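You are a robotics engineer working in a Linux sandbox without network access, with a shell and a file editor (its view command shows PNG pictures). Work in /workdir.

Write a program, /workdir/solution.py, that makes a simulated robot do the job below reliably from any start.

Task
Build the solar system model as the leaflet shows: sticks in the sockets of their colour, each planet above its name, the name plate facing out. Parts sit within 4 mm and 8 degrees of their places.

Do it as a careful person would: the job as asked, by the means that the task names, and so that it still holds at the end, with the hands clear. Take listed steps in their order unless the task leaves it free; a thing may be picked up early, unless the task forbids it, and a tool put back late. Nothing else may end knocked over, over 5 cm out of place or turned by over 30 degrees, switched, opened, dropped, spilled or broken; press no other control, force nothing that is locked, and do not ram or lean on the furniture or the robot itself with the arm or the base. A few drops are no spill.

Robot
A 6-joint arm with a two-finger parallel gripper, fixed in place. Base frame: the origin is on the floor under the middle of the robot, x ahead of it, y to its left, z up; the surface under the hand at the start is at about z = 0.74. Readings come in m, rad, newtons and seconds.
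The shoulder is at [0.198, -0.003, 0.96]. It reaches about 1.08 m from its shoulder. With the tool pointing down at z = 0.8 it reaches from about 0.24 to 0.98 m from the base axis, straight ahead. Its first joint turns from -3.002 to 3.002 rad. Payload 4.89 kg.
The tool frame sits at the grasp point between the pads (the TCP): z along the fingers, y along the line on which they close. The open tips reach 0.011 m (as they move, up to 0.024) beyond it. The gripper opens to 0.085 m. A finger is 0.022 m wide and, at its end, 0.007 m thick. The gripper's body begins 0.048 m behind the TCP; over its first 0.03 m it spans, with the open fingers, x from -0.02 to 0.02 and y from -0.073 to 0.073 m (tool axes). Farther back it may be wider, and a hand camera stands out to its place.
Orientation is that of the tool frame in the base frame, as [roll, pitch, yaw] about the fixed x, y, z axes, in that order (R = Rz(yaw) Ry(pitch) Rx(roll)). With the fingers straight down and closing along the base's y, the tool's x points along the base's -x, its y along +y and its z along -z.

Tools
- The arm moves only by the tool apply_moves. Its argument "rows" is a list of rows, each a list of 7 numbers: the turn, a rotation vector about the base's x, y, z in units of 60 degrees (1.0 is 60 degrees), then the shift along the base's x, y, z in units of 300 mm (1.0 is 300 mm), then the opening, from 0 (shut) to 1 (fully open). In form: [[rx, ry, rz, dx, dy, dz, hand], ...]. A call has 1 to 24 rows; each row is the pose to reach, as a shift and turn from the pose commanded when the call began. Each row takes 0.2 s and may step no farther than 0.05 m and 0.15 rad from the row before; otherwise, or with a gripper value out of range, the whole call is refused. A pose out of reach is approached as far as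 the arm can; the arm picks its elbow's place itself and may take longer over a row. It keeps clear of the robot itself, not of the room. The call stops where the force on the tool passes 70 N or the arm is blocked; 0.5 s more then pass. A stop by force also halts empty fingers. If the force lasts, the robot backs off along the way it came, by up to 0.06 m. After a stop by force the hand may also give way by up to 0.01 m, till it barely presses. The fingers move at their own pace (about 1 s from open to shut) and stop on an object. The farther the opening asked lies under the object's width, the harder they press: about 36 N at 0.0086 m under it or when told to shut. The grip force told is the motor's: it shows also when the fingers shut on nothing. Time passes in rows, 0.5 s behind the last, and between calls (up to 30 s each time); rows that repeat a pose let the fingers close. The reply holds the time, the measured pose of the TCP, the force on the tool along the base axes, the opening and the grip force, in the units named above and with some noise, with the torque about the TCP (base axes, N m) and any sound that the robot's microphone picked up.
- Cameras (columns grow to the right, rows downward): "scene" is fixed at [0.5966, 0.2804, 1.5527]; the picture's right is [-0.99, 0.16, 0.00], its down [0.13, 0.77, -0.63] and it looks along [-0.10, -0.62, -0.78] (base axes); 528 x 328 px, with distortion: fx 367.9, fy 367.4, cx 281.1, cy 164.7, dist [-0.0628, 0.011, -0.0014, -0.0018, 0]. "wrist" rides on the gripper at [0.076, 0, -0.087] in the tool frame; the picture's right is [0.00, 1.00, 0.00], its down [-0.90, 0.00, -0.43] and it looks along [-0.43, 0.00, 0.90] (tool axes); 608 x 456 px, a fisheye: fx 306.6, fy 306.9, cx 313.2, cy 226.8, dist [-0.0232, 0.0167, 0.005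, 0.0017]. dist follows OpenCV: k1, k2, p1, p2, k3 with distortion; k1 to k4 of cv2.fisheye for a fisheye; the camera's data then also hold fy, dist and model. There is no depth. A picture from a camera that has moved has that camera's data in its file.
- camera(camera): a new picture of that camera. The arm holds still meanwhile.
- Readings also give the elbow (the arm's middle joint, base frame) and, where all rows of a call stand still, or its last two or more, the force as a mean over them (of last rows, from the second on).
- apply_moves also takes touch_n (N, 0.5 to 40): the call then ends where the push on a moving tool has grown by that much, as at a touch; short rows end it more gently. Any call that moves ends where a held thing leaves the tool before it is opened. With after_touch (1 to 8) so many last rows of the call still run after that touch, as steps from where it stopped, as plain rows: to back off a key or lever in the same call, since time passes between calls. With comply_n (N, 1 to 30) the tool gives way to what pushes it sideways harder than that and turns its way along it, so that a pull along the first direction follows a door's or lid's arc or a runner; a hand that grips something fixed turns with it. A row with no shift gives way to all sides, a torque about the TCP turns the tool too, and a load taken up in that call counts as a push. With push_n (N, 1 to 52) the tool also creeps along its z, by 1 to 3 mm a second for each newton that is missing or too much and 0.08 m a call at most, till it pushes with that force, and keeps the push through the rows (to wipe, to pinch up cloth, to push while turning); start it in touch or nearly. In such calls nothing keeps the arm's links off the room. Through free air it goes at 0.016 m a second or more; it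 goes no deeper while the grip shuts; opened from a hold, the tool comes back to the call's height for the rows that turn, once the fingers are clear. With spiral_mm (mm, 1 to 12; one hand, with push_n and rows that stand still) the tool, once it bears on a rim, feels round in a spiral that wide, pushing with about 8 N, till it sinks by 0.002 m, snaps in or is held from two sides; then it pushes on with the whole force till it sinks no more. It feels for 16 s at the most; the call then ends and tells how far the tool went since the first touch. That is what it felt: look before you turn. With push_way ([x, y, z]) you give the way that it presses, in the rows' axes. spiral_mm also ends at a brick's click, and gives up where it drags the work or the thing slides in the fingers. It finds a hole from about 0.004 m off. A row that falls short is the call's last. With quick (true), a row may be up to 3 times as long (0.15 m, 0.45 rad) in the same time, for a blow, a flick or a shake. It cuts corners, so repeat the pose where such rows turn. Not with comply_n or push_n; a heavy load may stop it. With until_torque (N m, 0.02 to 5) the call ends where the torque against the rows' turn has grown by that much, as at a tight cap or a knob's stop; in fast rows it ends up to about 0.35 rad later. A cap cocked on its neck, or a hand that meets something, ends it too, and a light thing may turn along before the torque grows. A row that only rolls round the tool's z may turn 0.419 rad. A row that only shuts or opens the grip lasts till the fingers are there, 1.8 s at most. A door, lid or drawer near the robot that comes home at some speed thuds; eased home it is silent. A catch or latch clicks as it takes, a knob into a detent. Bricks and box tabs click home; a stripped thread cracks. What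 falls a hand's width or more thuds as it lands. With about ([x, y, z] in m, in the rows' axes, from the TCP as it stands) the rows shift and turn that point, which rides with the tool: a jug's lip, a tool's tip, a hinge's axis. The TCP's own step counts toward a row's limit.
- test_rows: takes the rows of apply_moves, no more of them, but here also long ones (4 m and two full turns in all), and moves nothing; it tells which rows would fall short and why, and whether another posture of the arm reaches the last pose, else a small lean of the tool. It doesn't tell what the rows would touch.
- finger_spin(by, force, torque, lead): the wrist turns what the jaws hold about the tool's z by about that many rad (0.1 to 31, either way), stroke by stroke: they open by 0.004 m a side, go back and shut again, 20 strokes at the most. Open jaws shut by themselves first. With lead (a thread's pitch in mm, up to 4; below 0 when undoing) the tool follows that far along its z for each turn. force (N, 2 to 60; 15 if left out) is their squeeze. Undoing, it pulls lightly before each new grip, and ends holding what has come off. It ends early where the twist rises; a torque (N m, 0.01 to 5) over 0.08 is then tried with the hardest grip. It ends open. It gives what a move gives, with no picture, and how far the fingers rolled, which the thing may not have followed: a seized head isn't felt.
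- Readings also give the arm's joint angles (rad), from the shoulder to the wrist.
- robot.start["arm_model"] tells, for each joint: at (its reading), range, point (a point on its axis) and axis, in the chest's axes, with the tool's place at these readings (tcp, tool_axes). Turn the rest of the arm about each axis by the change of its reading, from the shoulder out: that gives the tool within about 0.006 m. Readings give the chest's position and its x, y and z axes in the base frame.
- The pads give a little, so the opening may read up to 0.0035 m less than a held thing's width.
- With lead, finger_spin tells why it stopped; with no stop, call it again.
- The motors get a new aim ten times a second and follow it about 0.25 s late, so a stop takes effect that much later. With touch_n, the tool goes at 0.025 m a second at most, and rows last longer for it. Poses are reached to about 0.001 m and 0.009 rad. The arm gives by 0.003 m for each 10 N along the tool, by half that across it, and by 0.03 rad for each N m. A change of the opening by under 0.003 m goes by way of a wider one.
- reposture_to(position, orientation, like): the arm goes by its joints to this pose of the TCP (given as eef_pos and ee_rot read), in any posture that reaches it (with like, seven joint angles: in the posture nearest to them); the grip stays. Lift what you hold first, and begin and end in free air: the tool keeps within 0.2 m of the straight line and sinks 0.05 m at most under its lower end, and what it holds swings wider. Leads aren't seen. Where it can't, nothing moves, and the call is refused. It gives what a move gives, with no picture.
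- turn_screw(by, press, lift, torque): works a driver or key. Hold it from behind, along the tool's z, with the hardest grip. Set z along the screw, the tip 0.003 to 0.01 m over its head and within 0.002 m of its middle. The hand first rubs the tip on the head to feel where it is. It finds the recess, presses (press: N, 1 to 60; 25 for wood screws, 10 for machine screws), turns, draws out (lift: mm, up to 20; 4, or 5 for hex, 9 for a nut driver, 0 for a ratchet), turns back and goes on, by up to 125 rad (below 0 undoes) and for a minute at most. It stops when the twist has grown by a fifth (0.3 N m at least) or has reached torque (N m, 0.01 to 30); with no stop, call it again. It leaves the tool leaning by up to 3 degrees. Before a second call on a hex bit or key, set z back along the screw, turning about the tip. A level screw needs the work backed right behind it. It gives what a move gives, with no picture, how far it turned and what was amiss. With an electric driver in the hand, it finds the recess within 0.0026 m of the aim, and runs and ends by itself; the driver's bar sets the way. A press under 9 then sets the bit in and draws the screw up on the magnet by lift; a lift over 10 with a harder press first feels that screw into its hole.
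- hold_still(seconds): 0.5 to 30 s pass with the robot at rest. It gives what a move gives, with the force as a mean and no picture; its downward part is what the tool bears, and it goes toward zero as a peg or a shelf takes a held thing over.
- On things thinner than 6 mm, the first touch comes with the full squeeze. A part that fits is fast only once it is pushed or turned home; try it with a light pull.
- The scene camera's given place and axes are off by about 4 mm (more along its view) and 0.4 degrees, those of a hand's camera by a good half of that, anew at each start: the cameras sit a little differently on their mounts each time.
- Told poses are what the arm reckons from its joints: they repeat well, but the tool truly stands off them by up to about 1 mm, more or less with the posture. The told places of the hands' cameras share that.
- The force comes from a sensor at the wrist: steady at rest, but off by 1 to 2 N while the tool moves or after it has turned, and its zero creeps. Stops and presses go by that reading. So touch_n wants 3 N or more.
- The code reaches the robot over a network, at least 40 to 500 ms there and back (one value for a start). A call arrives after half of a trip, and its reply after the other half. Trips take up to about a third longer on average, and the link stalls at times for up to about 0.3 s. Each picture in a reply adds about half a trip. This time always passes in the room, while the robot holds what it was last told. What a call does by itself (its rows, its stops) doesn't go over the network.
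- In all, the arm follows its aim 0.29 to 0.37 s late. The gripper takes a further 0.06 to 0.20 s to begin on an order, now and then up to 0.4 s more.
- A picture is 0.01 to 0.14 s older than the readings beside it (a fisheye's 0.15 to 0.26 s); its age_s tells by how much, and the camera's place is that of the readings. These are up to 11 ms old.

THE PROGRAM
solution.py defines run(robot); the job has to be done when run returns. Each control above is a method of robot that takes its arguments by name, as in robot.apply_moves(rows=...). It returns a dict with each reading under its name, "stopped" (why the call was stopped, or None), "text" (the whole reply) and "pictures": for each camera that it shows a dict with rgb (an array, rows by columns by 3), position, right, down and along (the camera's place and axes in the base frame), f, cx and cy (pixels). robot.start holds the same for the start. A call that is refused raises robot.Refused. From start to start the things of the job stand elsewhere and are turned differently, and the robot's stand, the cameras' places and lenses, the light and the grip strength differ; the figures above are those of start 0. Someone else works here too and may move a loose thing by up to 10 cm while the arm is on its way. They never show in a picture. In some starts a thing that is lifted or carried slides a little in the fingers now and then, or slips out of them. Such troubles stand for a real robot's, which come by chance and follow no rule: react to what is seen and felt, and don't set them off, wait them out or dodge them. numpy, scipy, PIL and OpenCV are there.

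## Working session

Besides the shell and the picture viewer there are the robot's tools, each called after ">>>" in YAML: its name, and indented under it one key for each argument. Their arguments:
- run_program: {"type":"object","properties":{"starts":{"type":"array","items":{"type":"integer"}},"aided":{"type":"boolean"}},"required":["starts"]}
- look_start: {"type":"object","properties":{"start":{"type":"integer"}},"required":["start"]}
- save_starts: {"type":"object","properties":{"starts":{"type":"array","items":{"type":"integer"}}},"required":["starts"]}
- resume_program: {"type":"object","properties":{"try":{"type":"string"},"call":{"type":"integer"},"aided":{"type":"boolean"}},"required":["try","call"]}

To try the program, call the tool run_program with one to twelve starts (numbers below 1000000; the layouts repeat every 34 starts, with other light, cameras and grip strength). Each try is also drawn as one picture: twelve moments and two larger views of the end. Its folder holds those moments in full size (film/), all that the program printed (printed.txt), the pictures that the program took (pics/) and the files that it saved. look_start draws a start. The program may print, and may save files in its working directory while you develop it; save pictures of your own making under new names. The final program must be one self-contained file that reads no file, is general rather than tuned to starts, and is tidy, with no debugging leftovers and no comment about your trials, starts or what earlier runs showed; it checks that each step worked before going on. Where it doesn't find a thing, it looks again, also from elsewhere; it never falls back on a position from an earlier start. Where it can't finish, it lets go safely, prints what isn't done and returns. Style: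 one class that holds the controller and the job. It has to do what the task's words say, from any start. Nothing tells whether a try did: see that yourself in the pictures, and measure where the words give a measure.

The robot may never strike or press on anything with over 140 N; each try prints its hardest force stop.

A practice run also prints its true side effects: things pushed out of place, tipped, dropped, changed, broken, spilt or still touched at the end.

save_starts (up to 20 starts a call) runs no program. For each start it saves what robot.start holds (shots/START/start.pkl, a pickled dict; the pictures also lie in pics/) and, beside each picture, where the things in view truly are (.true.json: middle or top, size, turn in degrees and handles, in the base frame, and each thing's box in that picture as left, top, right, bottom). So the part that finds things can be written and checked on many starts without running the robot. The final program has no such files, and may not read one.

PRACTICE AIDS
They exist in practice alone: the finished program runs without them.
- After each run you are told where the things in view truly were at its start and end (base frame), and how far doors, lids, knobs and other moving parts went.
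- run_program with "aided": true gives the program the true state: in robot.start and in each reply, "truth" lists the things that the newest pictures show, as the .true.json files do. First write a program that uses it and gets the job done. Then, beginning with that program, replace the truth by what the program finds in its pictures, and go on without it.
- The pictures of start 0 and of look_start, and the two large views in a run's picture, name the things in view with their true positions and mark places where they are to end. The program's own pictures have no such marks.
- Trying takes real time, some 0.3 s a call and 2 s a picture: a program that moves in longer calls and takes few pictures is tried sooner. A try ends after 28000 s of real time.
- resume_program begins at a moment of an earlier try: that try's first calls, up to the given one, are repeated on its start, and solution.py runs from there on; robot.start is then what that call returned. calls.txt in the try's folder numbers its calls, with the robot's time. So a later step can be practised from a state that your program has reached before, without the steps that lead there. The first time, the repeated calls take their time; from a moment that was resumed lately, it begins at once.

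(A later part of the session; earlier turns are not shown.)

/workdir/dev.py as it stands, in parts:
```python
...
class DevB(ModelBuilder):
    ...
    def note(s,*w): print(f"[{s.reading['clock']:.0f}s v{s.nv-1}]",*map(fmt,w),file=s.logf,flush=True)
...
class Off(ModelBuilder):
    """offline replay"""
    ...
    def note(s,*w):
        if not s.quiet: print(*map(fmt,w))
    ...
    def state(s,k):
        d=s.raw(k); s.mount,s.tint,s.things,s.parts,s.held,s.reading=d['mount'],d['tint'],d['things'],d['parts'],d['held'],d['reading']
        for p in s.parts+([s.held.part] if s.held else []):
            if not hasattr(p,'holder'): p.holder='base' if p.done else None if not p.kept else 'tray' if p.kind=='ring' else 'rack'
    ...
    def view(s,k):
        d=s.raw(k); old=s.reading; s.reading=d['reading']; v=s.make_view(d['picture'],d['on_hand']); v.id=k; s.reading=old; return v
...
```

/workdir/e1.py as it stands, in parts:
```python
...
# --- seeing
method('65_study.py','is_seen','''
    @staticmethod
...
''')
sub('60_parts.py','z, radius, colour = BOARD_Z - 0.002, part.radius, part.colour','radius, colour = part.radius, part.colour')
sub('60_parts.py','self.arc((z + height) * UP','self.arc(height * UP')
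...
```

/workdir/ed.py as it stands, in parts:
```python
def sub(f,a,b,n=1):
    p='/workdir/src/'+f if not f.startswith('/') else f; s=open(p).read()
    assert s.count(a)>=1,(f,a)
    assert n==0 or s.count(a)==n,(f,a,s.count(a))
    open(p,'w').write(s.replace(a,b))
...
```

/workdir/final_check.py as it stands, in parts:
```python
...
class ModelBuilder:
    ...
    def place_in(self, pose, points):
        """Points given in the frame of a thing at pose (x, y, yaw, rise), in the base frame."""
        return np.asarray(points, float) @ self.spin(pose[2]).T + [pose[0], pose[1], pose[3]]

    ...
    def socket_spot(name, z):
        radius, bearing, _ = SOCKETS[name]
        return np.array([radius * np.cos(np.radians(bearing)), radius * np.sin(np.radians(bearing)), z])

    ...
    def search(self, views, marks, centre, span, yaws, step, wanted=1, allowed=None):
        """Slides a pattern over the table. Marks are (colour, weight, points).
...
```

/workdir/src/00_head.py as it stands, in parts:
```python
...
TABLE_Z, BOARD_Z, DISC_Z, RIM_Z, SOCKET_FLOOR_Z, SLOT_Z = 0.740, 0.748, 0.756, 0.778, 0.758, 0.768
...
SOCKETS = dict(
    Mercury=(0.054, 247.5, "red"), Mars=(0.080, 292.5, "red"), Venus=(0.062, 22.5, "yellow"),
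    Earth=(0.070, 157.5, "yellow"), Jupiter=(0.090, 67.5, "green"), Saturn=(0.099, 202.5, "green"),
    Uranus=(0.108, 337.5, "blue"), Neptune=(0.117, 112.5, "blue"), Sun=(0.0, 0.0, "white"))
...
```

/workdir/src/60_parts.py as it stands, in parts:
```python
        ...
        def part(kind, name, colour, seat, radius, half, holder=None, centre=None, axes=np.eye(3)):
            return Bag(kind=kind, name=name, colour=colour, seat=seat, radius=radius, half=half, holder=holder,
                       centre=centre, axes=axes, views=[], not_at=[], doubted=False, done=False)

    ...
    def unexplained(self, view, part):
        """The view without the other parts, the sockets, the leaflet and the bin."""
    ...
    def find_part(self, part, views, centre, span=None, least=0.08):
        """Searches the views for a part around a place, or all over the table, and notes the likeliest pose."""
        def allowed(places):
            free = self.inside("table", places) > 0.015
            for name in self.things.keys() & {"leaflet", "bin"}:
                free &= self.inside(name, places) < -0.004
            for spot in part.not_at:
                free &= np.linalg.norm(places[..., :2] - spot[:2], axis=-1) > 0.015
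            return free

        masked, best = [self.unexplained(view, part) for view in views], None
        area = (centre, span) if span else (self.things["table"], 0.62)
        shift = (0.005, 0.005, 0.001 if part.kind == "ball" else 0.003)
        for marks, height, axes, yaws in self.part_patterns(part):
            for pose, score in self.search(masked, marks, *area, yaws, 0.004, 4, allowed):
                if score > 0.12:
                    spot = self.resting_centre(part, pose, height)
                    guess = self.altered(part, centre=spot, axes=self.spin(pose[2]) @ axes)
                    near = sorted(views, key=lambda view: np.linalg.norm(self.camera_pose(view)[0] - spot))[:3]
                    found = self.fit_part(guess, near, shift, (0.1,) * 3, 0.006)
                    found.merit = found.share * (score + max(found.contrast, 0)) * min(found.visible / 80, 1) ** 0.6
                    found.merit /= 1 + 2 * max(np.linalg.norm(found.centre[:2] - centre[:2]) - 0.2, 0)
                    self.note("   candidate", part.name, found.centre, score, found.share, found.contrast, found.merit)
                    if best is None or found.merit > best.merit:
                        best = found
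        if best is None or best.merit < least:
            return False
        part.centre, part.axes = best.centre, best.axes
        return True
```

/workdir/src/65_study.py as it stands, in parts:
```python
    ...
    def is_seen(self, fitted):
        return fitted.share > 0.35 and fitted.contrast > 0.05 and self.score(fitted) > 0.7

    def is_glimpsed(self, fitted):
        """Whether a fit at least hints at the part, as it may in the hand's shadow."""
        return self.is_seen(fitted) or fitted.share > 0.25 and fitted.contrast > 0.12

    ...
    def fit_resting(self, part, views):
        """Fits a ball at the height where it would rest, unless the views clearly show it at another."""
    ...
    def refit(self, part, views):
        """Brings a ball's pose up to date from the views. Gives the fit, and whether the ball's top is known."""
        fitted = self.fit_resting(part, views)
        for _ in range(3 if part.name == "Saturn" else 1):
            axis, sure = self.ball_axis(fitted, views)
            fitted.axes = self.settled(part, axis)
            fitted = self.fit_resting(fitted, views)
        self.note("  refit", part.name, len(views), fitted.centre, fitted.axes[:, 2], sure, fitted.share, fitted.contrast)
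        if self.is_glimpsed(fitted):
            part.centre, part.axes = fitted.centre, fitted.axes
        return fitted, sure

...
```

View /workdir/v/a.png

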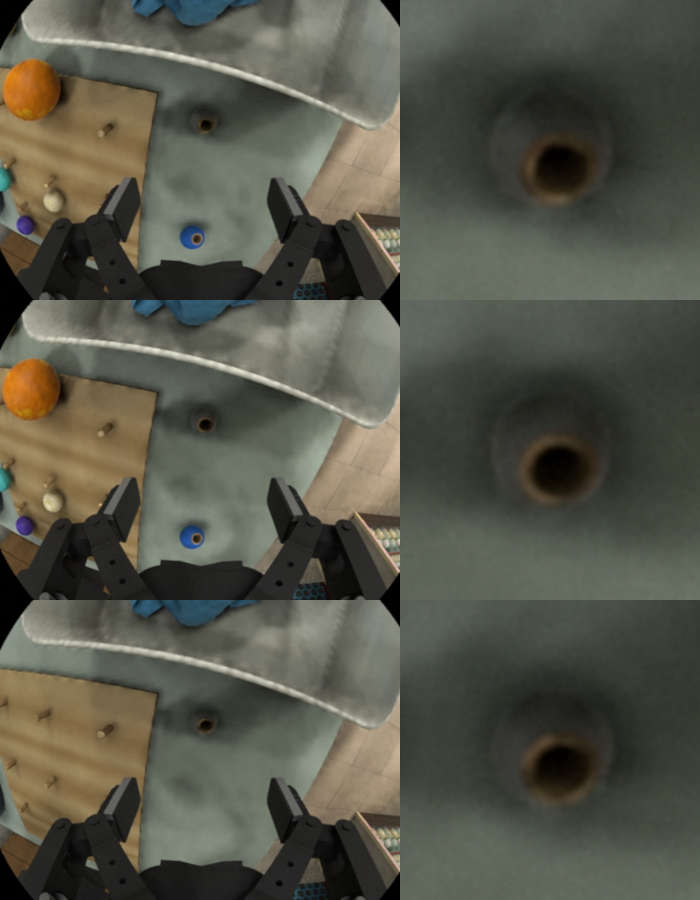

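```bash
cd /workdir; cat > t51.py <<'E'
import glob,re
for f in sorted(glob.glob('runs/0[23]*/log.txt')):
    L=[l for l in open(f) if ' refit ' in l]
    for i,l in enumerate(L):
        m=re.search(r'v(\d+)\]\s+refit (\w+) (\d+) \[(.*?)\] \[(.*?)\] (\w+) (\S+) (\S+)',l)
        if not m: continue
        sh,co=float(m[7]),float(m[8])
        seen=sh>.35 and co>.05 and sh+co>.7
        if not seen: print(f[5:-8],m[1],m[2],m[3],' '.join(m[4].split()),m[6],sh,co,'G' if sh>.25 and co>.12 else '-')
E
python3 t51.py | awk '{print}' | cut -c1-110 | tail -70; sed -n 165,192p runs/035_start228/log.txt | cut -c1-150; cat src/62_axis.py
```

```text
020_start47 145 Jupiter 1 0.2646 -0.6809 0.7613 False 0.3786 0.1519 G
021_start12 69 Mercury 1 0.7926 0.0517 0.7493 False 0.3443 0.0151 -
021_start12 72 Mercury 1 0.797 0.0499 0.7498 False 0.3024 0.0305 -
021_start12 75 Mercury 1 0.7781 0.0742 0.7508 False 0.4342 0.0532 -
021_start12 81 Mercury 1 0.7727 0.0784 0.752 False 0.2375 0.0116 -
021_start12 85 Mercury 1 0.7733 0.0774 0.749 False 0.4348 0.0125 -
021_start12 260 Sun 1 0.7961 0.0601 0.7637 True 0.3796 0.0347 -
021_start12 263 Sun 1 0.8004 0.0759 0.7638 True 0.446 0.0508 -
021_start50 99 Saturn 1 0.2844 -0.5911 0.7573 False 0.3078 -0.0 -
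022_start58 82 Mercury 1 0.2656 -0.6339 0.7493 True 0.4583 0.2076 G
022_start58 92 Mercury 2 0.5762 -0.4726 0.7458 False 0.416 0.223 G
022_start58 101 Mercury 1 0.9363 0.1714 0.7504 False 0.4282 0.0237 -
022_start58 107 Mercury 1 0.6896 -0.8648 0.7509 False 0.6292 0.004 -
022_start58 108 Mercury 2 0.7328 -0.8189 0.7524 False 0.3974 0.1055 -
022_start58 114 Mercury 1 0.7152 -0.8387 0.7511 False 0.5431 -0.0623 -
022_start58 115 Mercury 2 0.6655 -0.8943 0.7452 False 0.4388 0.1285 G
022_start58 121 Mercury 1 0.1039 -0.3104 0.7501 False 0.3804 0.0189 -
022_start58 131 Mercury 2 0.7296 -0.829 0.7483 False 0.5181 0.0998 -
022_start58 222 Mercury 1 0.2454 -0.1664 0.7513 False 0.4555 0.0344 -
022_start58 231 Mercury 1 1.1637 -0.0295 0.7504 False 0.4423 0.1823 G
022_start58 239 Mercury 3 0.5704 -0.4699 0.7479 False 0.4161 0.2352 G
022_start58 247 Mercury 3 0.682 -0.57 0.7422 False 0.4267 0.2543 G
022_start58 256 Mercury 1 1.2581 -0.2241 0.7525 False 0.4991 -0.0011 -
022_start58 262 Mercury 1 0.8053 -0.5073 0.7506 False 0.3843 0.1754 G
022_start58 268 Mercury 1 0.8151 -0.5141 0.7515 False 0.4698 -0.1702 -
022_start58 268 Mercury 1 0.9137 -0.6148 0.7503 False 0.4796 0.1161 -
022_start58 273 Mercury 1 0.9103 -0.6191 0.7498 False 0.4519 0.0474 -
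022_start58 285 Mercury 1 0.9257 -0.5308 0.7504 False 0.4309 0.1676 G
022_start58 291 Mercury 1 1.0047 -0.5615 0.7507 False 0.5488 0.1263 G
022_start58 297 Mercury 1 0.5593 -0.4887 0.7503 False 0.397 0.1783 G
023_start107 118 Jupiter 1 0.3594 0.4143 0.7695 False 0.3171 0.0215 -
023_start107 127 Jupiter 1 0.3414 -0.1403 0.7658 True 0.4428 0.0324 -
023_start107 127 Jupiter 1 0.4124 -0.2164 0.7701 False 0.3139 0.1227 G
023_start107 128 Jupiter 2 0.4168 -0.2191 0.7669 False 0.3269 0.0949 -
023_start107 145 Jupiter 1 0.3522 0.4121 0.7675 False 0.4368 0.0436 -
023_start107 190 Jupiter 1 0.3548 0.4202 0.7683 False 0.4894 0.0133 -
023_start107 202 Jupiter 1 0.3583 0.4149 0.7675 False 0.3468 0.0008 -
023_start107 202 Jupiter 1 0.4056 0.3729 0.7715 False 0.3111 0.1051 -
023_start107 223 Jupiter 1 0.4062 0.3747 0.7715 False 0.2728 0.0208 -
023_start110 125 Jupiter 1 0.1271 -0.6731 0.775 False 0.3071 0.0367 -
023_start58 90 Saturn 1 0.1541 -0.5561 0.7614 False 0.3881 0.0432 -
024_start107 46 Mercury 1 0.9471 -0.3894 0.75 False 0.3614 0.0069 -
024_start107 52 Mercury 1 0.8367 -0.0058 0.753 False 0.3515 0.3477 G
024_start107 53 Mercury 2 0.8387 -0.0055 0.7527 False 0.3803 0.252 G
024_start107 54 Mercury 3 0.8374 -0.0051 0.7522 False 0.3374 0.2004 G
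024_start107 60 Mercury 1 0.8364 0.0157 0.7531 False 0.3596 0.2917 G
024_start107 61 Mercury 2 0.8364 0.0156 0.753 False 0.3829 0.3012 G
024_start107 88 Earth 1 0.4069 -0.0273 0.7623 False 0.0 0.0 -
024_start107 109 Venus 1 0.9601 -0.4062 0.7532 False 0.5286 -0.0019 -
024_start117 46 Mercury 1 0.6751 -0.8683 0.7501 False 0.0174 0.0023 -
026_start174 60 Earth 1 0.3098 -0.5401 0.7622 False 0.3889 -0.0 -
026_start181 44 Mars 1 0.2979 -0.7658 0.7518 False 0.3344 -0.0002 -
026_start184 78 Uranus 1 0.106 -0.6057 0.7568 False 0.3869 0.0 -
026_start188 95 Earth 1 0.3529 -0.4179 0.7623 False 0.4703 -0.0001 -
028_start189 50 Mercury 5 0.4608 -0.2154 0.7568 False 0.4472 0.1535 G
028_start192 64 Saturn 1 0.281 -0.6136 0.7584 False 0.1987 0.0007 -
028_start195 38 Mars 1 0.4306 -0.2849 0.7517 False 0.2762 0.0 -
028_start196 78 Jupiter 1 0.449 -0.6693 0.7638 False 0.2523 -0.0015 -
029_start200 44 Mars 1 0.2499 -0.4646 0.7596 False 0.2527 -0.0005 -
029_start201 92 Venus 1 0.2027 -0.4051 0.7613 False 0.2865 0.1486 G
029_start201 93 Venus 2 0.2172 -0.4086 0.7608 False 0.4008 0.1791 G
029_start201 94 Venus 3 0.2172 -0.4086 0.7607 False 0.381 0.1665 G
029_start201 95 Venus 4 0.2172 -0.4087 0.7606 False 0.3774 0.1339 G
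029_start201 96 Venus 5 0.2168 -0.4086 0.7607 False 0.3916 0.1542 G
035_start206 81 Uranus 1 0.7183 -0.2531 0.7568 False 0.3163 -0.0 -
035_start228 46 Mercury 1 0.2708 -0.6346 0.75 True 0.5033 0.0564 -
035_start228 56 Mercury 2 0.5528 -0.457 0.7518 False 0.3919 0.1988 G
035_start228 86 Mercury 1 0.27 -0.6345 0.75 True 0.3954 0.0719 -
035_start228 96 Mercury 2 0.5696 -0.48 0.7537 False 0.3297 0.1463 G
035_start228 124 Saturn 1 0.1546 -0.5629 0.7583 False 0.4823 0.0457 -
[467s v54]    candidate Mercury [ 0.3817 -0.5515  0.7504] 0.1569 0.4805 0.0879 0.1176
[467s v54]    candidate Mercury [ 0.5673 -0.4716  0.7508] 0.3244 0.5742 0.3405 0.1448
[467s v54]    candidate Mercury [0.9368 0.1599 0.7501] 0.2559 0.1541 0.2196 0.0161
[467s v54]    candidate Mercury [ 0.7621 -0.5047  0.7505] 0.2356 0.0000 0.1658 0.0000
[467s v54]    candidate Mercury [ 0.5941 -0.8727  0.7505] 0.1590 0.0000 0.0000 0.0000
[476s v55]     marks 0.0000 [-0.0258 -0.     -0.9997] 0.0000 [0.0258 0.     0.9997] 0.0000 [0. 0. 1.]
[476s v55]   refit Mercury 1 [ 0.554  -0.4602  0.7531] [0. 0. 1.] False 0.5170 0.4665
[484s v56]     marks 0.1444 [ 0.4679 -0.8787 -0.095 ] 0.0000 [0.0258 0.     0.9997] 0.0000 [0. 0. 1.]
[484s v56]   refit Mercury 2 [ 0.5528 -0.457   0.7518] [0. 0. 1.] False 0.3919 0.1988
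[527s v64] find base [ 0.4595 -0.1768  3.8315 -0.0001] 1.3514 0.8157
[527s v64] find rack [ 0.7094 -0.031   3.8114 -0.0001] 0.8838 0.8411
[527s v64] find tray [ 0.2866 -0.4206  3.9247 -0.0004] 1.0020 0.7977
[527s v64]    candidate Mercury [0.9396 0.1672 0.7506] 0.2448 0.2193 0.0944 0.0204
[527s v64]    candidate Mercury [ 0.7676 -0.5005  0.7506] 0.1793 0.3804 0.1068 0.0772
[527s v64]    candidate Mercury [ 0.6398 -0.8831  0.7499] 0.1543 0.3692 0.1433 0.0550
[527s v64]    candidate Mercury [ 0.5089 -0.9365  0.7502] 0.1372 0.3387 0.3882 0.0645
[571s v72] find base [ 0.4596 -0.1769  3.8285 -0.0002] 1.3566 0.8180
[571s v72] find rack [ 0.7098 -0.031   3.8132 -0.0002] 0.8859 0.8178
[571s v72] find tray [ 0.2867 -0.4206  3.9246 -0.0003] 1.0045 0.7928
[571s v72]    candidate Mercury [ 0.2685 -0.6332  0.7499] 0.3003 0.8019 0.3314 0.4932
[571s v72]    candidate Mercury [0.9388 0.1639 0.7504] 0.2507 0.2348 0.2044 0.0277
[571s v72]    candidate Mercury [ 0.5681 -0.4761  0.7508] 0.2498 0.4967 0.1912 0.1268
[571s v72]    candidate Mercury [ 0.6346 -0.8941  0.7503] 0.2212 0.2211 0.1206 0.0313
[571s v72]    candidate Mercury [ 0.4597 -0.1799  0.7666] 0.1313 0.7049 0.6390 0.4615
[579s v73]     marks 0.2263 [ 0.1215 -0.4193 -0.8997] 0.0000 [0.0258 0.     0.9997] 0.0000 [0. 0. 1.]
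[579s v73]   refit Mercury 1 [ 0.4567 -0.1808  0.7661] [0. 0. 1.] False 0.6316 0.7146
[583s v74]     marks 0.2870 [-0.1307  0.0287 -0.991 ] 0.0000 [0.0258 0.     0.9997] 0.0000 [0. 0. 1.]
[583s v74]   refit Mercury 2 [ 0.4577 -0.1786  0.7721] [0. 0. 1.] False 0.6672 0.6352


    # ------------------------------------------------------------------ which way round a part lies

    @staticmethod
    def directions(count):
        """Directions spread evenly over the sphere, from the top down."""
        z, angle = 1 - (2 * np.arange(count) + 1) / count, np.pi * (3 - 5 ** 0.5) * np.arange(count)
        return np.column_stack([np.sqrt(1 - z * z) * np.cos(angle), np.sqrt(1 - z * z) * np.sin(angle), z])

    def surface(self, view, part, spots, normals):
        """The light and colour at spots on a part, and how squarely the view shows each (0 if it is hidden)."""
        eye, pixels = self.camera_pose(view)[0], self.project(view, spots)
        facing = np.maximum((self.unit(eye - spots) * normals).sum(-1), 0) * (self.sample(view.free, pixels) > 0.9)
        spheres, ray = self.obstacles(part.name), self.unit(part.centre - eye)
        aside = np.linalg.norm(np.cross(spheres[:, :3] - eye, ray), axis=1)
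        spheres = spheres[aside < spheres[:, 3] + 1.2 * part.radius]
        facing[facing > 0] *= self.in_sight(eye, spots[facing > 0], spheres + [0, 0, 0, 0.001])
        return self.sample(view.light, pixels), self.sample(view.chroma, pixels) - self.tint, facing

    def pole_marks(self, part, views, poles):
        """For directions from a ball's centre: the signs of a hole and of a white cap (sure over 1), and of sight."""
        first = self.unit(np.cross(poles, [0.31, 0.9, 0.3]))
        angles = np.arange(8)[:, None] * np.pi / 4
        around = np.cos(angles) * first[:, None] + np.sin(angles) * np.cross(poles, first)[:, None]
        bore, poles = STICKS[SOCKETS[part.name][2]][0], poles[:, None]
        wide = min((bore + 0.004) / part.radius, 0.75)
        normals = wide * around + np.sqrt(1 - wide ** 2) * poles
        inner = part.centre + part.half * poles + bore * around * np.tile([[0.3], [0.75]], (4, 1))
        outer = part.centre + part.radius * normals
        hole, cap, shown = 0.0, 0.0, 0.0
        for view in views:
            light, chroma, facing = self.surface(view, part, inner, poles)
            light_around, chroma_around, facing_around = self.surface(view, part, outer, normals)
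            visible = facing_around > 0.2
            weight = np.maximum(facing.min(1) - 0.25, 0) * (visible.sum(1) > 3)
            darker = light_around - light.mean(1, keepdims=True)
            change = np.linalg.norm(chroma_around - chroma.mean(1, keepdims=True), axis=2)
            bare = np.exp(-((chroma.mean(1) - COLOURS["hole"]) ** 2).sum(1, keepdims=True) / 0.35 ** 2)
            for_hole = darker * (1 + bare) / 2 + bare * np.minimum(change, 1)
            for_hole = np.sort(np.where(visible, for_hole, 9), axis=1)[:, 1]
            for_cap = np.exp(-(np.linalg.norm(chroma[:, ::2] - COLOURS["white"], axis=2).mean(1) / 0.25) ** 2)
            for_cap *= np.sort(np.where(visible, change * (darker < 0), 9), axis=1)[:, 1] > 0.3
            hole, cap, shown = hole + weight * for_hole, cap + weight * for_cap, shown + weight
        return hole / (shown + 0.1) / SURE_HOLE.get(part.name, 0.35), cap / (shown + 0.1) / 0.55, shown

    def band_axis(self, part, views):
        """The upper pole of a ball's painted bands, and the share of the pattern on it that they explain."""
        normals, patterns = [], []
        for view in views:
            spots = self.directions(5000)
            light, chroma, facing = self.surface(view, part, part.centre + part.radius * spots, spots)
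            spots, values = spots[facing > 0.4], np.column_stack([light, 1.5 * chroma])[facing > 0.4]
            if len(spots) > 200:
                powers = [power for power in product(range(5), repeat=3) if sum(power) < 5]
                smooth = (spots[:, None] ** powers).prod(2)
                values = values - smooth @ np.linalg.lstsq(smooth, values, rcond=1e-4)[0]
                normals.append(spots)
                patterns.append(np.clip(values / values.std(), -2.5, 2.5))
        if not normals:
            return UP, 0.0
        normals, patterns = np.vstack(normals), np.vstack(patterns)

        def explained(axis):
            zones = (np.arccos(np.clip(normals @ axis, -1, 1)) / 0.06).astype(int)
            return sum((np.bincount(zones, values) ** 2 / (np.bincount(zones) + 20)).sum() for values in patterns.T)

        axis = max(self.directions(1600)[:800], key=explained)
        nudges = np.vstack([size * self.directions(60) for size in (0.012, 0.036, 0.06)])
        axis = max(self.unit(axis + nudges), key=explained)
        return axis * np.sign(axis[2]), explained(axis) / (patterns ** 2).sum()

    def ball_axis(self, part, views):
        """The direction from a ball's hole to its top, and whether the views leave no doubt of it."""
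        if (peg := self.peg_at(part.centre)) is not None:
            from_mid_hole = part.centre - peg + BALLS[part.name][2] / 2 * UP
            return self.unit(from_mid_hole) if np.hypot(*from_mid_hole[:2]) > 0.004 else UP, True
        poles = self.directions(3000)[:2300]
        hole, cap, shown = self.pole_marks(part, views, poles)
        pole, share = self.band_axis(part, views) if part.name in BANDED else (UP, 0.0)
        self.note("    marks", hole.max(), -poles[hole.argmax()], cap.max(), poles[cap.argmax()], share, pole)
        if share > 0.2:
            ends = [(end, poles @ end > np.cos(0.17)) for end in (pole, -pole) if end[2] > -0.45]
            for end, near in ends:
                if hole[near].max() > 1:
                    return -end, True
            for end, near in ends:
                if shown[near].min() > 0.35 and hole[near].max() < 0.7:
                    return end, True
            return pole, False
        if part.name == "Earth" and cap.max() > 1:
            return poles[cap.argmax()], True
        if hole.max() > 1:
            return -poles[hole.argmax()], True
        if len(views) == 1:
            return part.axes[:, 2], False
        over_flat = part.centre[2] - self.ground(part.centre) - part.half
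        if over_flat < max(0.55 * (part.radius - part.half), 0.0012) and not part.doubted:
            return UP, False
        hidden = shown + 0.05 * poles @ part.axes[:, 2] + 9 * (np.abs(poles[:, 2] + 0.4) > 0.03)
        return -poles[hidden.argmin()], False

    def plate_axes(self, part, views):
        """The plate's axes with its text upright on the face toward -y; if no text shows, it is on a hidden face."""
        strip = np.array(list(product(np.linspace(-0.025, 0.025, 40), [-PLATE[1] / 2], (0.0045, 0.006, 0.0075))))
        ways = [part.axes * signs for signs in ((1, 1, 1), (-1, -1, 1), (-1, 1, -1), (1, -1, -1))]
        ways.sort(key=lambda axes: axes[2, 2] < -0.5)
        inks = np.full(4, 0.1)
        for number, axes in enumerate(ways):
            seen = [self.surface(view, part, part.centre + strip @ axes.T, -axes[:, 1]) for view in views]
            spreads = [light[facing > 0.3].std() for light, _, facing in seen if (facing > 0.3).mean() > 0.6]
            inks[number] = max(spreads, default=0.1)
        self.note("    ink", inks)
        return ways[inks.argmax()]
```

```bash
cd /workdir; cat > e2.py <<'E'
from ed import *
sub('65_study.py','''            fitted = self.fit_resting(fitted, views)
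        self.note("  refit"''','''            fitted = self.fit_resting(fitted, views)
        fitted.contrast += 0.1 * (sure and part.colour == "grey")  # its hole shows better than its outline does
        self.note("  refit"''')
sub('60_parts.py','''            for spot in part.not_at:
                free &=''','''            for spot in [*part.not_at, *sockets]:
                free &=''')
sub('60_parts.py','''        masked, best = [self.unexplained(view, part) for view in views], None
''','''        sockets = [self.socket_spot(socket, RIM_Z) for socket in SOCKETS]
        sockets = self.place_in(self.things["base"], sockets) if part.kind == "ball" else []
        masked, best = [self.unexplained(view, part) for view in views], None
''')
E
python3 e2.py && ./mk.sh; cat > t50.py <<'E'
from dev import *
o=Off('035_start228')
for k in (46,86):
    o.state(k); p=o.part('Mercury'); vs=[o.view(k)]
    f,s=o.refit(p,vs); print(o.is_glimpsed(f),o.is_seen(f))
    vs.append(o.view(182)); f,s=o.refit(p,vs); print(o.is_glimpsed(f),o.is_seen(f))
o.state(72); p=o.part('Mercury'); vs=[o.view(k) for k in range(65,73)]
print(o.find_part(p,vs,o.things['base'],0.2,0.4),p.centre)
E
python3 t50.py; cat natsol.py; cat src/00_head.py
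```

```text
    marks 1.9787 [ 0.0657  0.1826 -0.981 ] 0.0000 [0.0258 0.     0.9997] 0.0000 [0. 0. 1.]
  refit Mercury 1 [ 0.2708 -0.6346  0.75  ] [ 0.0657  0.1826 -0.981 ] True 0.5033 0.1564
True False
    marks 1.9004 [ 0.1185  0.2599 -0.9583] 0.0000 [0.0258 0.     0.9997] 0.0000 [0. 0. 1.]
  refit Mercury 2 [ 0.2678 -0.633   0.7504] [ 0.1185  0.2599 -0.9583] True 0.6553 0.2808
True True
    marks 2.1122 [ 0.3691 -0.027  -0.929 ] 0.0000 [0.0258 0.     0.9997] 0.0000 [0. 0. 1.]
  refit Mercury 1 [ 0.27   -0.6345  0.75  ] [ 0.3691 -0.027  -0.929 ] True 0.3954 0.1719
True False
    marks 2.0706 [ 0.1185  0.2599 -0.9583] 0.0000 [0.0258 0.     0.9997] 0.0000 [0. 0. 1.]
  refit Mercury 2 [ 0.2675 -0.633   0.7506] [ 0.1185  0.2599 -0.9583] True 0.7212 0.2808
True True
False None
import sys; sys.path.insert(0,'/workdir')
from dev import *
def run(robot):
    DevT(robot).go(cap=3500, partcap=1500, stop=False)
"""Builds the solar system model in the order of its leaflet.

The hand camera finds the things on the table by colour and measures them by fitting their known
outlines to its pictures. Grips and routes are chosen against a simple model of the table top.
Every part is measured again in the hand, lowered until it is felt to sit, and looked at afterwards.
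Lengths are in metres and angles in radians, unless a line says otherwise.
"""
import heapq
from itertools import islice, product
from types import SimpleNamespace as Bag

import cv2
import numpy as np
from scipy import ndimage
from scipy.spatial.transform import Rotation

UP = np.array([0.0, 0.0, 1.0])
TABLE_Z, BOARD_Z, DISC_Z, RIM_Z, SOCKET_FLOOR_Z, SLOT_Z = 0.740, 0.748, 0.756, 0.778, 0.758, 0.768
OVERVIEW_Z = 1.07
TIME_LIMIT = 5400
SWIVEL_LIMIT = 1.86  # turned farther, the shoulder meets the robot's body
FULL_GAP, PAD_HALF = 0.085, 0.011
PITCHES = np.radians(np.arange(-60, 36, 5))
CAMERA = np.array([0.076, 0.0, -0.087])
RIGID = (0.001, 0.001, 0.001)

# Where a part is offered to its place, one spot after another, along and across the pads.
# The name plate takes half steps, across its slot first.
OFFERS = 0.002 * np.array([(0, 0), (1, 0), (-1, 0), (0, 1), (0, -1), (2, 0), (-2, 0),
                           (1, 1), (-1, -1), (1, -1), (-1, 1)])

# Colours as (log red/green, log blue/green), measured from the colour of the table top.
TABLE_TINT = (-0.04, -0.10)
COLOURS = dict(
    table=(0.0, 0.0), wood=(0.24, -0.26), navy=(-0.01, 0.39), paper=(0.06, 0.01), cloth=(-0.45, 0.30),
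    red=(0.98, -0.06), yellow=(0.22, -1.35), green=(-0.52, -0.55), blue=(-0.34, 0.68), white=(0.07, 0.01),
    grey=(0.075, 0.02), cream=(0.13, -0.18), ocean=(-0.55, 0.57), rust=(0.99, -0.23), brown=(0.43, -0.39),
    gold=(0.21, -0.80), teal=(-0.64, 0.04), purple=(0.26, 0.82), orange=(0.58, -1.08), ivory=(0.12, -0.08),
    land=(-0.58, -0.40), sand=(0.20, -0.18), hole=(0.30, -0.39))
VIVID = 0.9
SECOND_SHADE = dict(white="ivory", ocean="land", brown="sand")

# The base, in its own frame: name -> (orbit radius, bearing in degrees, colour of socket and stick).
SOCKETS = dict(
    Mercury=(0.054, 247.5, "red"), Mars=(0.080, 292.5, "red"), Venus=(0.062, 22.5, "yellow"),
    Earth=(0.070, 157.5, "yellow"), Jupiter=(0.090, 67.5, "green"), Saturn=(0.099, 202.5, "green"),
    Uranus=(0.108, 337.5, "blue"), Neptune=(0.117, 112.5, "blue"), Sun=(0.0, 0.0, "white"))
DISC_RADIUS, SLOT_Y = 0.135, -0.116

# The parts. Sticks: colour -> (radius, length). Balls: name -> (colour, radius, depth of the hole).
STICKS = dict(red=(0.004, 0.05), yellow=(0.004, 0.07), green=(0.004, 0.09), blue=(0.004, 0.11), white=(0.006, 0.13))
BALLS = dict(
    Mercury=("grey", 0.011, 0.012), Mars=("rust", 0.0125, 0.012), Venus=("cream", 0.014, 0.012),
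    Earth=("ocean", 0.015, 0.012), Jupiter=("brown", 0.024, 0.012), Saturn=("gold", 0.019, 0.012),
    Uranus=("teal", 0.0175, 0.012), Neptune=("purple", 0.017, 0.012), Sun=("orange", 0.028, 0.017))
BANDED = ("Venus", "Jupiter", "Saturn", "Uranus", "Neptune")
HEAVY = ("Jupiter", "Sun")
SURE_HOLE = dict(Mercury=0.65, Venus=0.65, Jupiter=0.65, Sun=0.26)  # how plain a hole must be, if not 0.35
STICK_BEVEL, FLAT_RADIUS, COLLAR_RADIUS, COLLAR_DROP = 0.0006, 0.0062, 0.0227, 0.0045
RING_OUTER, RING_INNER, RING_THICKNESS = 0.0297, 0.0197, 0.005
PLATE = np.array([0.070, 0.005, 0.034])

# The other things on the table, each in its own frame.
SIZES = dict(table=(1.2, 0.8), rack=(0.20, 0.22), tray=(0.24, 0.30), bin=(0.215, 0.272))
CUPS = [("green", -0.075, 0.025), ("yellow", -0.025, 0.025), ("blue", 0.025, 0.025), ("red", 0.075, 0.025),
        ("yellow", -0.075, -0.03), ("blue", -0.025, -0.03), ("red", 0.025, -0.03), ("green", 0.075, -0.03),
        ("white", 0.0, 0.08)]
PEGS = [(x, y) for x in (-0.08, 0.0, 0.08) for y in (-0.055, 0.0245, 0.11)]
CUP_Z, PEG_Z, HOLDER_Y, HOLDER_Z, PEDESTAL_Y, BIN_Z = 0.766, 0.768, -0.085, 0.760, -0.113, 0.83
LEAFLET_WIDTH, LEAFLET_HEIGHT, LEAFLET_LEAN = 0.42, 0.30, 0.524


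def run(robot):
    ModelBuilder(robot).build()


class ModelBuilder:
    """The controller and the job."""

    def __init__(self, robot):
        self.robot = robot
        self.reading = robot.start
        self.opening = min(robot.start["finger_gap"], FULL_GAP)
        self.arm = self.arm_lengths(robot.start)
        self.mount = np.zeros(6)
        self.tint = np.array(TABLE_TINT, np.float32)
        self.shapes = {name: self.thing_spheres(name) for name in ("table", "base", "rack", "tray", "leaflet", "bin")}
        self.things = {}
        self.parts = []
        self.held = None
```

```bash
cd /workdir; cp natsol.py solution.py; df -h /workdir | tail -1
```

```text
/dev/vda        252G   14G   68G  17% /
```

>>> run_program:
  starts: [296,272,273,275,284,287,288,289]

```text
start 296: the program ran to its end; ended at 1079 s after 648 calls; force stops 0; side effects: none; picture: runs/036_start296/film.png
truly, at the start (base frame, m): starry model base middle [0.46, -0.177, 0.759], turned -141.0 degrees; red stick middle [0.672, -0.023, 0.773], turned -142.0 degrees; grey planet middle [0.263, -0.635, 0.75], turned -138.0 degrees; yellow stick middle [0.745, -0.035, 0.783], turned -142.0 degrees; cream planet middle [0.281, -0.417, 0.761], turned 71.0 degrees; yellow stick middle [0.75, 0.039, 0.783], turned -142.0 degrees; blue planet middle [0.154, -0.55, 0.754], turned -150.0 degrees; red stick middle [0.667, -0.098, 0.773], turned -142.0 degrees; red planet middle [0.115, -0.46, 0.751], turned -8.0 degrees; green stick middle [0.784, -0.004, 0.793], turned -142.0 degrees; brown planet middle [0.505, -0.403, 0.763], turned -146.0 degrees; planet ring middle [0.206, -0.341, 0.758], turned -135.0 degrees; green stick middle [0.633, -0.054,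 0.793], turned -142.0 degrees; yellow planet middle [0.484, -0.508, 0.758], turned -54.0 degrees; blue stick middle [0.711, 0.008, 0.803], turned -142.0 degrees; teal planet middle [0.356, -0.341, 0.765], turned 32.0 degrees
truly, at the end (base frame, m): starry model base middle [0.46, -0.177, 0.759], turned -141.0 degrees; grey planet middle [0.445, -0.125, 0.806], turned -76.0 degrees; yellow stick middle [0.43, -0.232, 0.793], turned -133.0 degrees; cream planet middle [0.431, -0.232, 0.829], turned 58.0 degrees; yellow stick middle [0.527, -0.157, 0.793], turned -142.0 degrees; blue planet middle [0.527, -0.157, 0.83], turned -25.0 degrees; red planet middle [0.39, -0.139, 0.807], turned -10.0 degrees; green stick middle [0.486, -0.263, 0.803], turned -167.0 degrees; brown planet middle [0.487, -0.262, 0.859], turned -146.0 degrees; planet ring middle [0.506, -0.089, 0.853], turned -135.0 degrees; green stick middle [0.507, -0.09, 0.803], turned -141.0 degrees; yellow planet middle [0.507, -0.089, 0.854], turned 130.0 degrees; blue stick middle [0.563, -0.232, 0.813], turned -141.0 degrees; teal planet middle [0.357, -0.208, 0.873], turned 29.0 degrees; blue stick middle [0.357, -0.208, 0.813], turned -140.0 degrees; purple planet middle [0.563, -0.232, 0.872], turned -105.0 degrees
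The model is complete.

start 272: the program ran to its end; ended at 900 s after 582 calls; force stops 0; side effects: none; picture: runs/036_start272/film.png
truly, at the start (base frame, m): starry model base middle [0.521, -0.292, 0.759], turned -135.0 degrees; red stick middle [0.648, -0.093, 0.773], turned -135.0 degrees; grey planet middle [0.435, -0.45, 0.75], turned 75.0 degrees; yellow stick middle [0.723, -0.097, 0.783], turned -135.0 degrees; cream planet middle [0.38, -0.492, 0.761], turned 137.0 degrees; yellow stick middle [0.719, -0.023, 0.783], turned -135.0 degrees; blue planet middle [0.402, -0.129, 0.754], turned 167.0 degrees; red stick middle [0.651, -0.167, 0.773], turned -135.0 degrees; red planet middle [0.293, -0.535, 0.759], turned 148.0 degrees; green stick middle [0.758, -0.062, 0.793], turned -135.0 degrees; brown planet middle [0.348, -0.605, 0.771], turned -74.0 degrees; planet ring middle [0.206, -0.412, 0.758], turned -135.0 degrees; green stick middle [0.613, -0.128, 0.793], turned -135.0 degrees; yellow planet middle [0.236, -0.345, 0.766], turned -144.0 degrees; blue stick middle [0.684, -0.058, 0.803], turned -135.0 degrees; teal planet middle [0.493, -0.647, 0.757], turned -60.0 degrees
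truly, at the end (base frame, m): starry model base middle [0.521, -0.292, 0.759], turned -135.0 degrees; grey planet middle [0.5, -0.243, 0.806], turned 60.0 degrees; cream planet middle [0.498, -0.349, 0.829], turned 137.0 degrees; yellow stick middle [0.585, -0.265, 0.793], turned -136.0 degrees; blue planet middle [0.585, -0.265, 0.83], turned 167.0 degrees; red planet middle [0.447, -0.262, 0.807], turned 151.0 degrees; green stick middle [0.556, -0.376, 0.803], turned -135.0 degrees; brown planet middle [0.555, -0.377, 0.859], turned -74.0 degrees; planet ring middle [0.558, -0.2, 0.853], turned -135.0 degrees; green stick middle [0.558, -0.2, 0.803], turned -135.0 degrees; yellow planet middle [0.558, -0.201, 0.854], turned -141.0 degrees; blue stick middle [0.629, -0.337, 0.813], turned -135.0 degrees; teal planet middle [0.422, -0.333, 0.873], turned -60.0 degrees; blue stick middle [0.422, -0.334, 0.813], turned -135.0 degrees; purple planet middle [0.629, -0.337, 0.872], turned -93.0 degrees; white post middle [0.521, -0.292, 0.823], turned -136.0 degrees
The model is complete.

start 273: the program ran to its end; ended at 822 s after 525 calls; force stops 0; side effects: none; picture: runs/036_start273/film.png
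truly, at the start (base frame, m): starry model base middle [0.529, -0.366, 0.759], turned -137.0 degrees; red stick middle [0.668, -0.175, 0.773], turned -132.0 degrees; grey planet middle [0.106, -0.604, 0.75], turned -69.0 degrees; yellow stick middle [0.743, -0.175, 0.783], turned -132.0 degrees; cream planet middle [0.124, -0.54, 0.761], turned -169.0 degrees; yellow stick middle [0.736, -0.101, 0.783], turned -132.0 degrees; blue planet middle [0.39, -0.23, 0.754], turned -98.0 degrees; red stick middle [0.675, -0.249, 0.773], turned -132.0 degrees; red planet middle [0.298, -0.301, 0.751], turned -27.0 degrees; green stick middle [0.776, -0.138, 0.793], turned -132.0 degrees; brown planet middle [0.385, -0.56, 0.771], turned 123.0 degrees; planet ring middle [0.206, -0.482, 0.758], turned -135.0 degrees; green stick middle [0.635, -0.212, 0.793], turned -132.0 degrees; yellow planet middle [0.207, -0.675, 0.759], turned -113.0 degrees; blue stick middle [0.702, -0.138, 0.803], turned -132.0 degrees; teal planet middle [0.311, -0.634, 0.765], turned -27.0 degrees
truly, at the end (base frame, m): starry model base middle [0.529, -0.366, 0.759], turned -137.0 degrees; grey planet middle [0.51, -0.315, 0.806], turned -68.0 degrees; yellow stick middle [0.504, -0.422, 0.793], turned -132.0 degrees; cream planet middle [0.503, -0.422, 0.829], turned -165.0 degrees; yellow stick middle [0.595, -0.341, 0.793], turned -132.0 degrees; blue planet middle [0.595, -0.341, 0.83], turned -98.0 degrees; red planet middle [0.456, -0.333, 0.807], turned 4.0 degrees; green stick middle [0.562, -0.449, 0.803], turned -133.0 degrees; brown planet middle [0.562, -0.448, 0.859], turned 123.0 degrees; planet ring middle [0.569, -0.275, 0.853], turned -135.0 degrees; green stick middle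 [0.57, -0.275, 0.803], turned -134.0 degrees; yellow planet middle [0.569, -0.275, 0.854], turned -110.0 degrees; blue stick middle [0.636, -0.413, 0.813], turned -134.0 degrees; teal planet middle [0.429, -0.403, 0.873], turned -27.0 degrees; blue stick middle [0.429, -0.404, 0.813], turned -147.0 degrees; purple planet middle [0.636, -0.413, 0.872], turned -164.0 degrees
The model is complete.

start 275: the program ran to its end; ended at 1141 s after 585 calls; force stops 0; side effects: none; picture: runs/036_start275/film.png
truly, at the start (base frame, m): starry model base middle [0.519, -0.203, 0.759], turned -138.0 degrees; red stick middle [0.654, -0.005, 0.773], turned -133.0 degrees; grey planet middle [0.368, -0.46, 0.758], turned 75.0 degrees; yellow stick middle [0.728, -0.007, 0.783], turned -133.0 degrees; cream planet middle [0.263, -0.199, 0.753], turned 35.0 degrees; yellow stick middle [0.722, 0.067, 0.783], turned -133.0 degrees; blue planet middle [0.295, -0.303, 0.762], turned -35.0 degrees; red stick middle [0.659, -0.079, 0.773], turned -133.0 degrees; red planet middle [0.135, -0.476, 0.751], turned -4.0 degrees; green stick middle [0.762, 0.03, 0.793], turned -133.0 degrees; brown planet middle [0.367, -0.347, 0.771], turned -54.0 degrees; planet ring middle [0.206, -0.341, 0.758], turned -135.0 degrees; green stick middle [0.619, -0.042, 0.793], turned -133.0 degrees; yellow planet middle [0.419, -0.415, 0.766], turned 44.0 degrees; blue stick middle [0.688, 0.031, 0.803], turned -133.0 degrees; teal planet middle [0.13, -0.38, 0.765], turned 151.0 degrees
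truly, at the end (base frame, m): starry model base middle [0.519, -0.203, 0.759], turned -138.0 degrees; grey planet middle [0.501, -0.152, 0.806], turned 75.0 degrees; yellow stick middle [0.493, -0.259, 0.793], turned -133.0 degrees; cream planet middle [0.493, -0.259, 0.829], turned 35.0 degrees; yellow stick middle [0.585, -0.179, 0.793], turned -133.0 degrees; blue planet middle [0.586, -0.179, 0.83], turned -35.0 degrees; red planet middle [0.447, -0.168, 0.807], turned 4.0 degrees; green stick middle [0.55, -0.287, 0.803], turned -133.0 degrees; brown planet middle [0.551, -0.286, 0.859], turned -53.0 degrees; planet ring middle [0.563, -0.112, 0.853], turned 162.0 degrees; green stick middle [0.562, -0.113, 0.803], turned -133.0 degrees; yellow planet middle [0.562, -0.113, 0.854], turned 39.0 degrees; blue stick middle [0.625, -0.253, 0.813], turned -133.0 degrees; teal planet middle [0.418, -0.239, 0.873], turned 151.0 degrees; blue stick middle [0.417, -0.239, 0.813], turned 125.0 degrees; purple planet middle [0.624, -0.252, 0.872], turned -166.0 degrees
The model is complete.

start 284: the program ran to its end; ended at 919 s after 520 calls; force stops 0; side effects: none; picture: runs/036_start284/film.png
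truly, at the start (base frame, m): starry model base middle [0.556, -0.331, 0.759], turned -131.0 degrees; red stick middle [0.688, -0.107, 0.773], turned -131.0 degrees; grey planet middle [0.342, -0.564, 0.758], turned -59.0 degrees; yellow stick middle [0.762, -0.105, 0.783], turned -131.0 degrees; cream planet middle [0.181, -0.628, 0.753], turned 77.0 degrees; yellow stick middle [0.754, -0.031, 0.783], turned -131.0 degrees; blue planet middle [0.426, -0.205, 0.754], turned 162.0 degrees; red stick middle [0.697, -0.18, 0.773], turned -131.0 degrees; red planet middle [0.151, -0.517, 0.759], turned -71.0 degrees; green stick middle [0.795, -0.067, 0.793], turned -131.0 degrees; brown planet middle [0.477, -0.517, 0.771], turned -158.0 degrees; planet ring middle [0.242, -0.447, 0.758], turned -135.0 degrees; green stick middle [0.655, -0.144, 0.793], turned -131.0 degrees; yellow planet middle [0.283, -0.601, 0.774], turned 141.0 degrees; blue stick middle [0.721, -0.069, 0.803], turned -131.0 degrees; teal planet middle [0.383, -0.512, 0.765], turned 118.0 degrees
truly, at the end (base frame, m): starry model base middle [0.556, -0.331, 0.759], turned -131.0 degrees; grey planet middle [0.532, -0.283, 0.806], turned -28.0 degrees; yellow stick middle [0.536, -0.39, 0.793], turned -131.0 degrees; cream planet middle [0.535, -0.39, 0.829], turned 78.0 degrees; yellow stick middle [0.619, -0.301, 0.793], turned -131.0 degrees; blue planet middle [0.619, -0.3, 0.83], turned 161.0 degrees; red planet middle [0.48, -0.306, 0.807], turned -85.0 degrees; green stick middle [0.596, -0.412, 0.803], turned -132.0 degrees; brown planet middle [0.597, -0.411, 0.859], turned -157.0 degrees; planet ring middle [0.587, -0.238, 0.853], turned -90.0 degrees; green stick middle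 [0.588, -0.238, 0.803], turned -131.0 degrees; yellow planet middle [0.587, -0.238, 0.854], turned 142.0 degrees; blue stick middle [0.667, -0.369, 0.813], turned -131.0 degrees; teal planet middle [0.459, -0.379, 0.873], turned 118.0 degrees; blue stick middle [0.459, -0.379, 0.813], turned -146.0 degrees; purple planet middle [0.667, -0.369, 0.872], turned 69.0 degrees
The model is complete.

start 287: the program ran to its end; ended at 1090 s after 680 calls; force stops 0; side effects: none; picture: runs/036_start287/film.png
truly, at the start (base frame, m): starry model base middle [0.594, -0.307, 0.759], turned -133.0 degrees; grey planet middle [0.5, -0.42, 0.75], turned -85.0 degrees; yellow stick middle [0.794, -0.092, 0.783], turned -140.0 degrees; cream planet middle [0.301, -0.346, 0.761], turned -66.0 degrees; yellow stick middle [0.797, -0.018, 0.783], turned -140.0 degrees; blue planet middle [0.449, -0.557, 0.762], turned -90.0 degrees; red stick middle [0.717, -0.156, 0.773], turned -140.0 degrees; red planet middle [0.325, -0.702, 0.751], turned 158.0 degrees; green stick middle [0.832, -0.06, 0.793], turned -140.0 degrees; brown planet middle [0.389, -0.43, 0.771], turned 25.0 degrees; planet ring middle [0.272, -0.419, 0.758], turned -133.0 degrees; green stick middle [0.682, -0.114, 0.793], turned -140.0 degrees; yellow planet middle [0.397, -0.659, 0.767], turned -156.0 degrees; blue stick middle [0.759, -0.05, 0.803], turned -140.0 degrees; teal planet middle [0.237, -0.484, 0.765], turned -15.0 degrees; blue stick middle [0.755, -0.124, 0.803], turned -140.0 degrees
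truly, at the end (base frame, m): starry model base middle [0.594, -0.307, 0.759], turned -133.0 degrees; grey planet middle [0.572, -0.258, 0.806], turned 63.0 degrees; cream planet middle [0.573, -0.365, 0.829], turned -63.0 degrees; yellow stick middle [0.658, -0.277, 0.793], turned -138.0 degrees; blue planet middle [0.658, -0.278, 0.83], turned -90.0 degrees; red planet middle [0.519, -0.279, 0.807], turned 160.0 degrees; brown planet middle [0.634, -0.388, 0.859], turned 25.0 degrees; planet ring middle [0.628, -0.212, 0.853], turned -149.0 degrees; green stick middle [0.629, -0.213, 0.803], turned -141.0 degrees; yellow planet middle [0.628, -0.213, 0.854], turned -148.0 degrees; blue stick middle [0.704, -0.347, 0.813], turned -140.0 degrees; teal planet middle [0.496, -0.352, 0.873], turned -15.0 degrees; blue stick middle [0.496, -0.352, 0.813], turned -140.0 degrees; purple planet middle [0.704, -0.347, 0.872], turned -18.0 degrees; white post middle [0.594, -0.307, 0.823], turned -140.0 degrees; sun ball middle [0.594, -0.306, 0.899], turned -46.0 degrees
The model is complete.

start 288: the program ran to its end; ended at 826 s after 505 calls; force stops 0; side effects: none; picture: runs/036_start288/film.png
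truly, at the start (base frame, m): starry model base middle [0.602, -0.223, 0.759], turned -134.0 degrees; red stick middle [0.732, -0.016, 0.773], turned -132.0 degrees; grey planet middle [0.297, -0.437, 0.758], turned -171.0 degrees; yellow stick middle [0.807, -0.016, 0.783], turned -132.0 degrees; cream planet middle [0.484, -0.423, 0.761], turned 151.0 degrees; yellow stick middle [0.799, 0.058, 0.783], turned -132.0 degrees; blue planet middle [0.258, -0.524, 0.754], turned 155.0 degrees; red stick middle [0.74, -0.09, 0.773], turned -132.0 degrees; red planet middle [0.236, -0.462, 0.759], turned -113.0 degrees; green stick middle [0.84, 0.021, 0.793], turned -132.0 degrees; brown planet middle [0.339, -0.532, 0.771], turned 122.0 degrees; planet ring middle [0.277, -0.341, 0.758], turned -135.0 degrees; green stick middle [0.699, -0.053, 0.793], turned -132.0 degrees; yellow planet middle [0.289, -0.592, 0.758], turned 5.0 degrees; blue stick middle [0.766, 0.021, 0.803], turned -132.0 degrees; teal planet middle [0.375, -0.291, 0.765], turned -77.0 degrees
truly, at the end (base frame, m): starry model base middle [0.602, -0.223, 0.759], turned -134.0 degrees; grey planet middle [0.581, -0.174, 0.806], turned 172.0 degrees; yellow stick middle [0.58, -0.281, 0.793], turned -132.0 degrees; cream planet middle [0.58, -0.281, 0.829], turned 150.0 degrees; yellow stick middle [0.666, -0.195, 0.793], turned -131.0 degrees; blue planet middle [0.667, -0.195, 0.83], turned 155.0 degrees; red planet middle [0.528, -0.194, 0.807], turned -113.0 degrees; green stick middle [0.639, -0.305, 0.803], turned -132.0 degrees; brown planet middle [0.641, -0.304, 0.859], turned 121.0 degrees; planet ring middle [0.637, -0.132, 0.853], turned -82.0 degrees; green stick middle [0.638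, -0.131, 0.803], turned -132.0 degrees; yellow planet middle [0.638, -0.131, 0.854], turned 2.0 degrees; blue stick middle [0.711, -0.266, 0.813], turned -132.0 degrees; teal planet middle [0.504, -0.267, 0.873], turned -78.0 degrees; blue stick middle [0.504, -0.267, 0.813], turned -133.0 degrees; purple planet middle [0.711, -0.266, 0.872], turned -52.0 degrees
The model is complete.

start 289: the program ran to its end; ended at 867 s after 564 calls; force stops 0; side effects: none; picture: runs/036_start289/film.png
truly, at the start (base frame, m): starry model base middle [0.587, -0.316, 0.759], turned -130.0 degrees; grey planet middle [0.27, -0.652, 0.75], turned -3.0 degrees; yellow stick middle [0.787, -0.091, 0.783], turned -144.0 degrees; cream planet middle [0.516, -0.594, 0.753], turned -19.0 degrees; yellow stick middle [0.795, -0.017, 0.783], turned -144.0 degrees; blue planet middle [0.395, -0.546, 0.762], turned -129.0 degrees; red planet middle [0.24, -0.597, 0.751], turned -62.0 degrees; green stick middle [0.828, -0.062, 0.793], turned -144.0 degrees; brown planet middle [0.38, -0.438, 0.771], turned 87.0 degrees; planet ring middle [0.277, -0.412, 0.758], turned -135.0 degrees; green stick middle [0.674, -0.104, 0.793], turned -144.0 degrees; yellow planet middle [0.471, -0.532, 0.766], turned 176.0 degrees; blue stick middle [0.755, -0.046, 0.803], turned -144.0 degrees; teal planet middle [0.344, -0.359, 0.765], turned -131.0 degrees; blue stick middle [0.746, -0.12, 0.803], turned -144.0 degrees; purple planet middle [0.342, -0.686, 0.756], turned -79.0 degrees
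truly, at the end (base frame, m): starry model base middle [0.587, -0.316, 0.759], turned -130.0 degrees; grey planet middle [0.563, -0.268, 0.806], turned -2.0 degrees; cream planet middle [0.569, -0.375, 0.829], turned -19.0 degrees; yellow stick middle [0.649, -0.284, 0.793], turned -154.0 degrees; blue planet middle [0.65, -0.284, 0.83], turned -119.0 degrees; red planet middle [0.511, -0.292, 0.807], turned 126.0 degrees; brown planet middle [0.628, -0.395, 0.859], turned 88.0 degrees; planet ring middle [0.617, -0.222, 0.853], turned -180.0 degrees; green stick middle [0.617, -0.222, 0.803], turned -145.0 degrees; yellow planet middle [0.617, -0.222, 0.854], turned -177.0 degrees; blue stick middle [0.699, -0.352, 0.813], turned -144.0 degrees; teal planet middle [0.492, -0.365, 0.873], turned -131.0 degrees; blue stick middle [0.491, -0.365, 0.813], turned -143.0 degrees; purple planet middle [0.699, -0.352, 0.872], turned -79.0 degrees; white post middle [0.587, -0.316, 0.823], turned -145.0 degrees; sun ball middle [0.588, -0.316, 0.899], turned -11.0 degrees
The model is complete.
```

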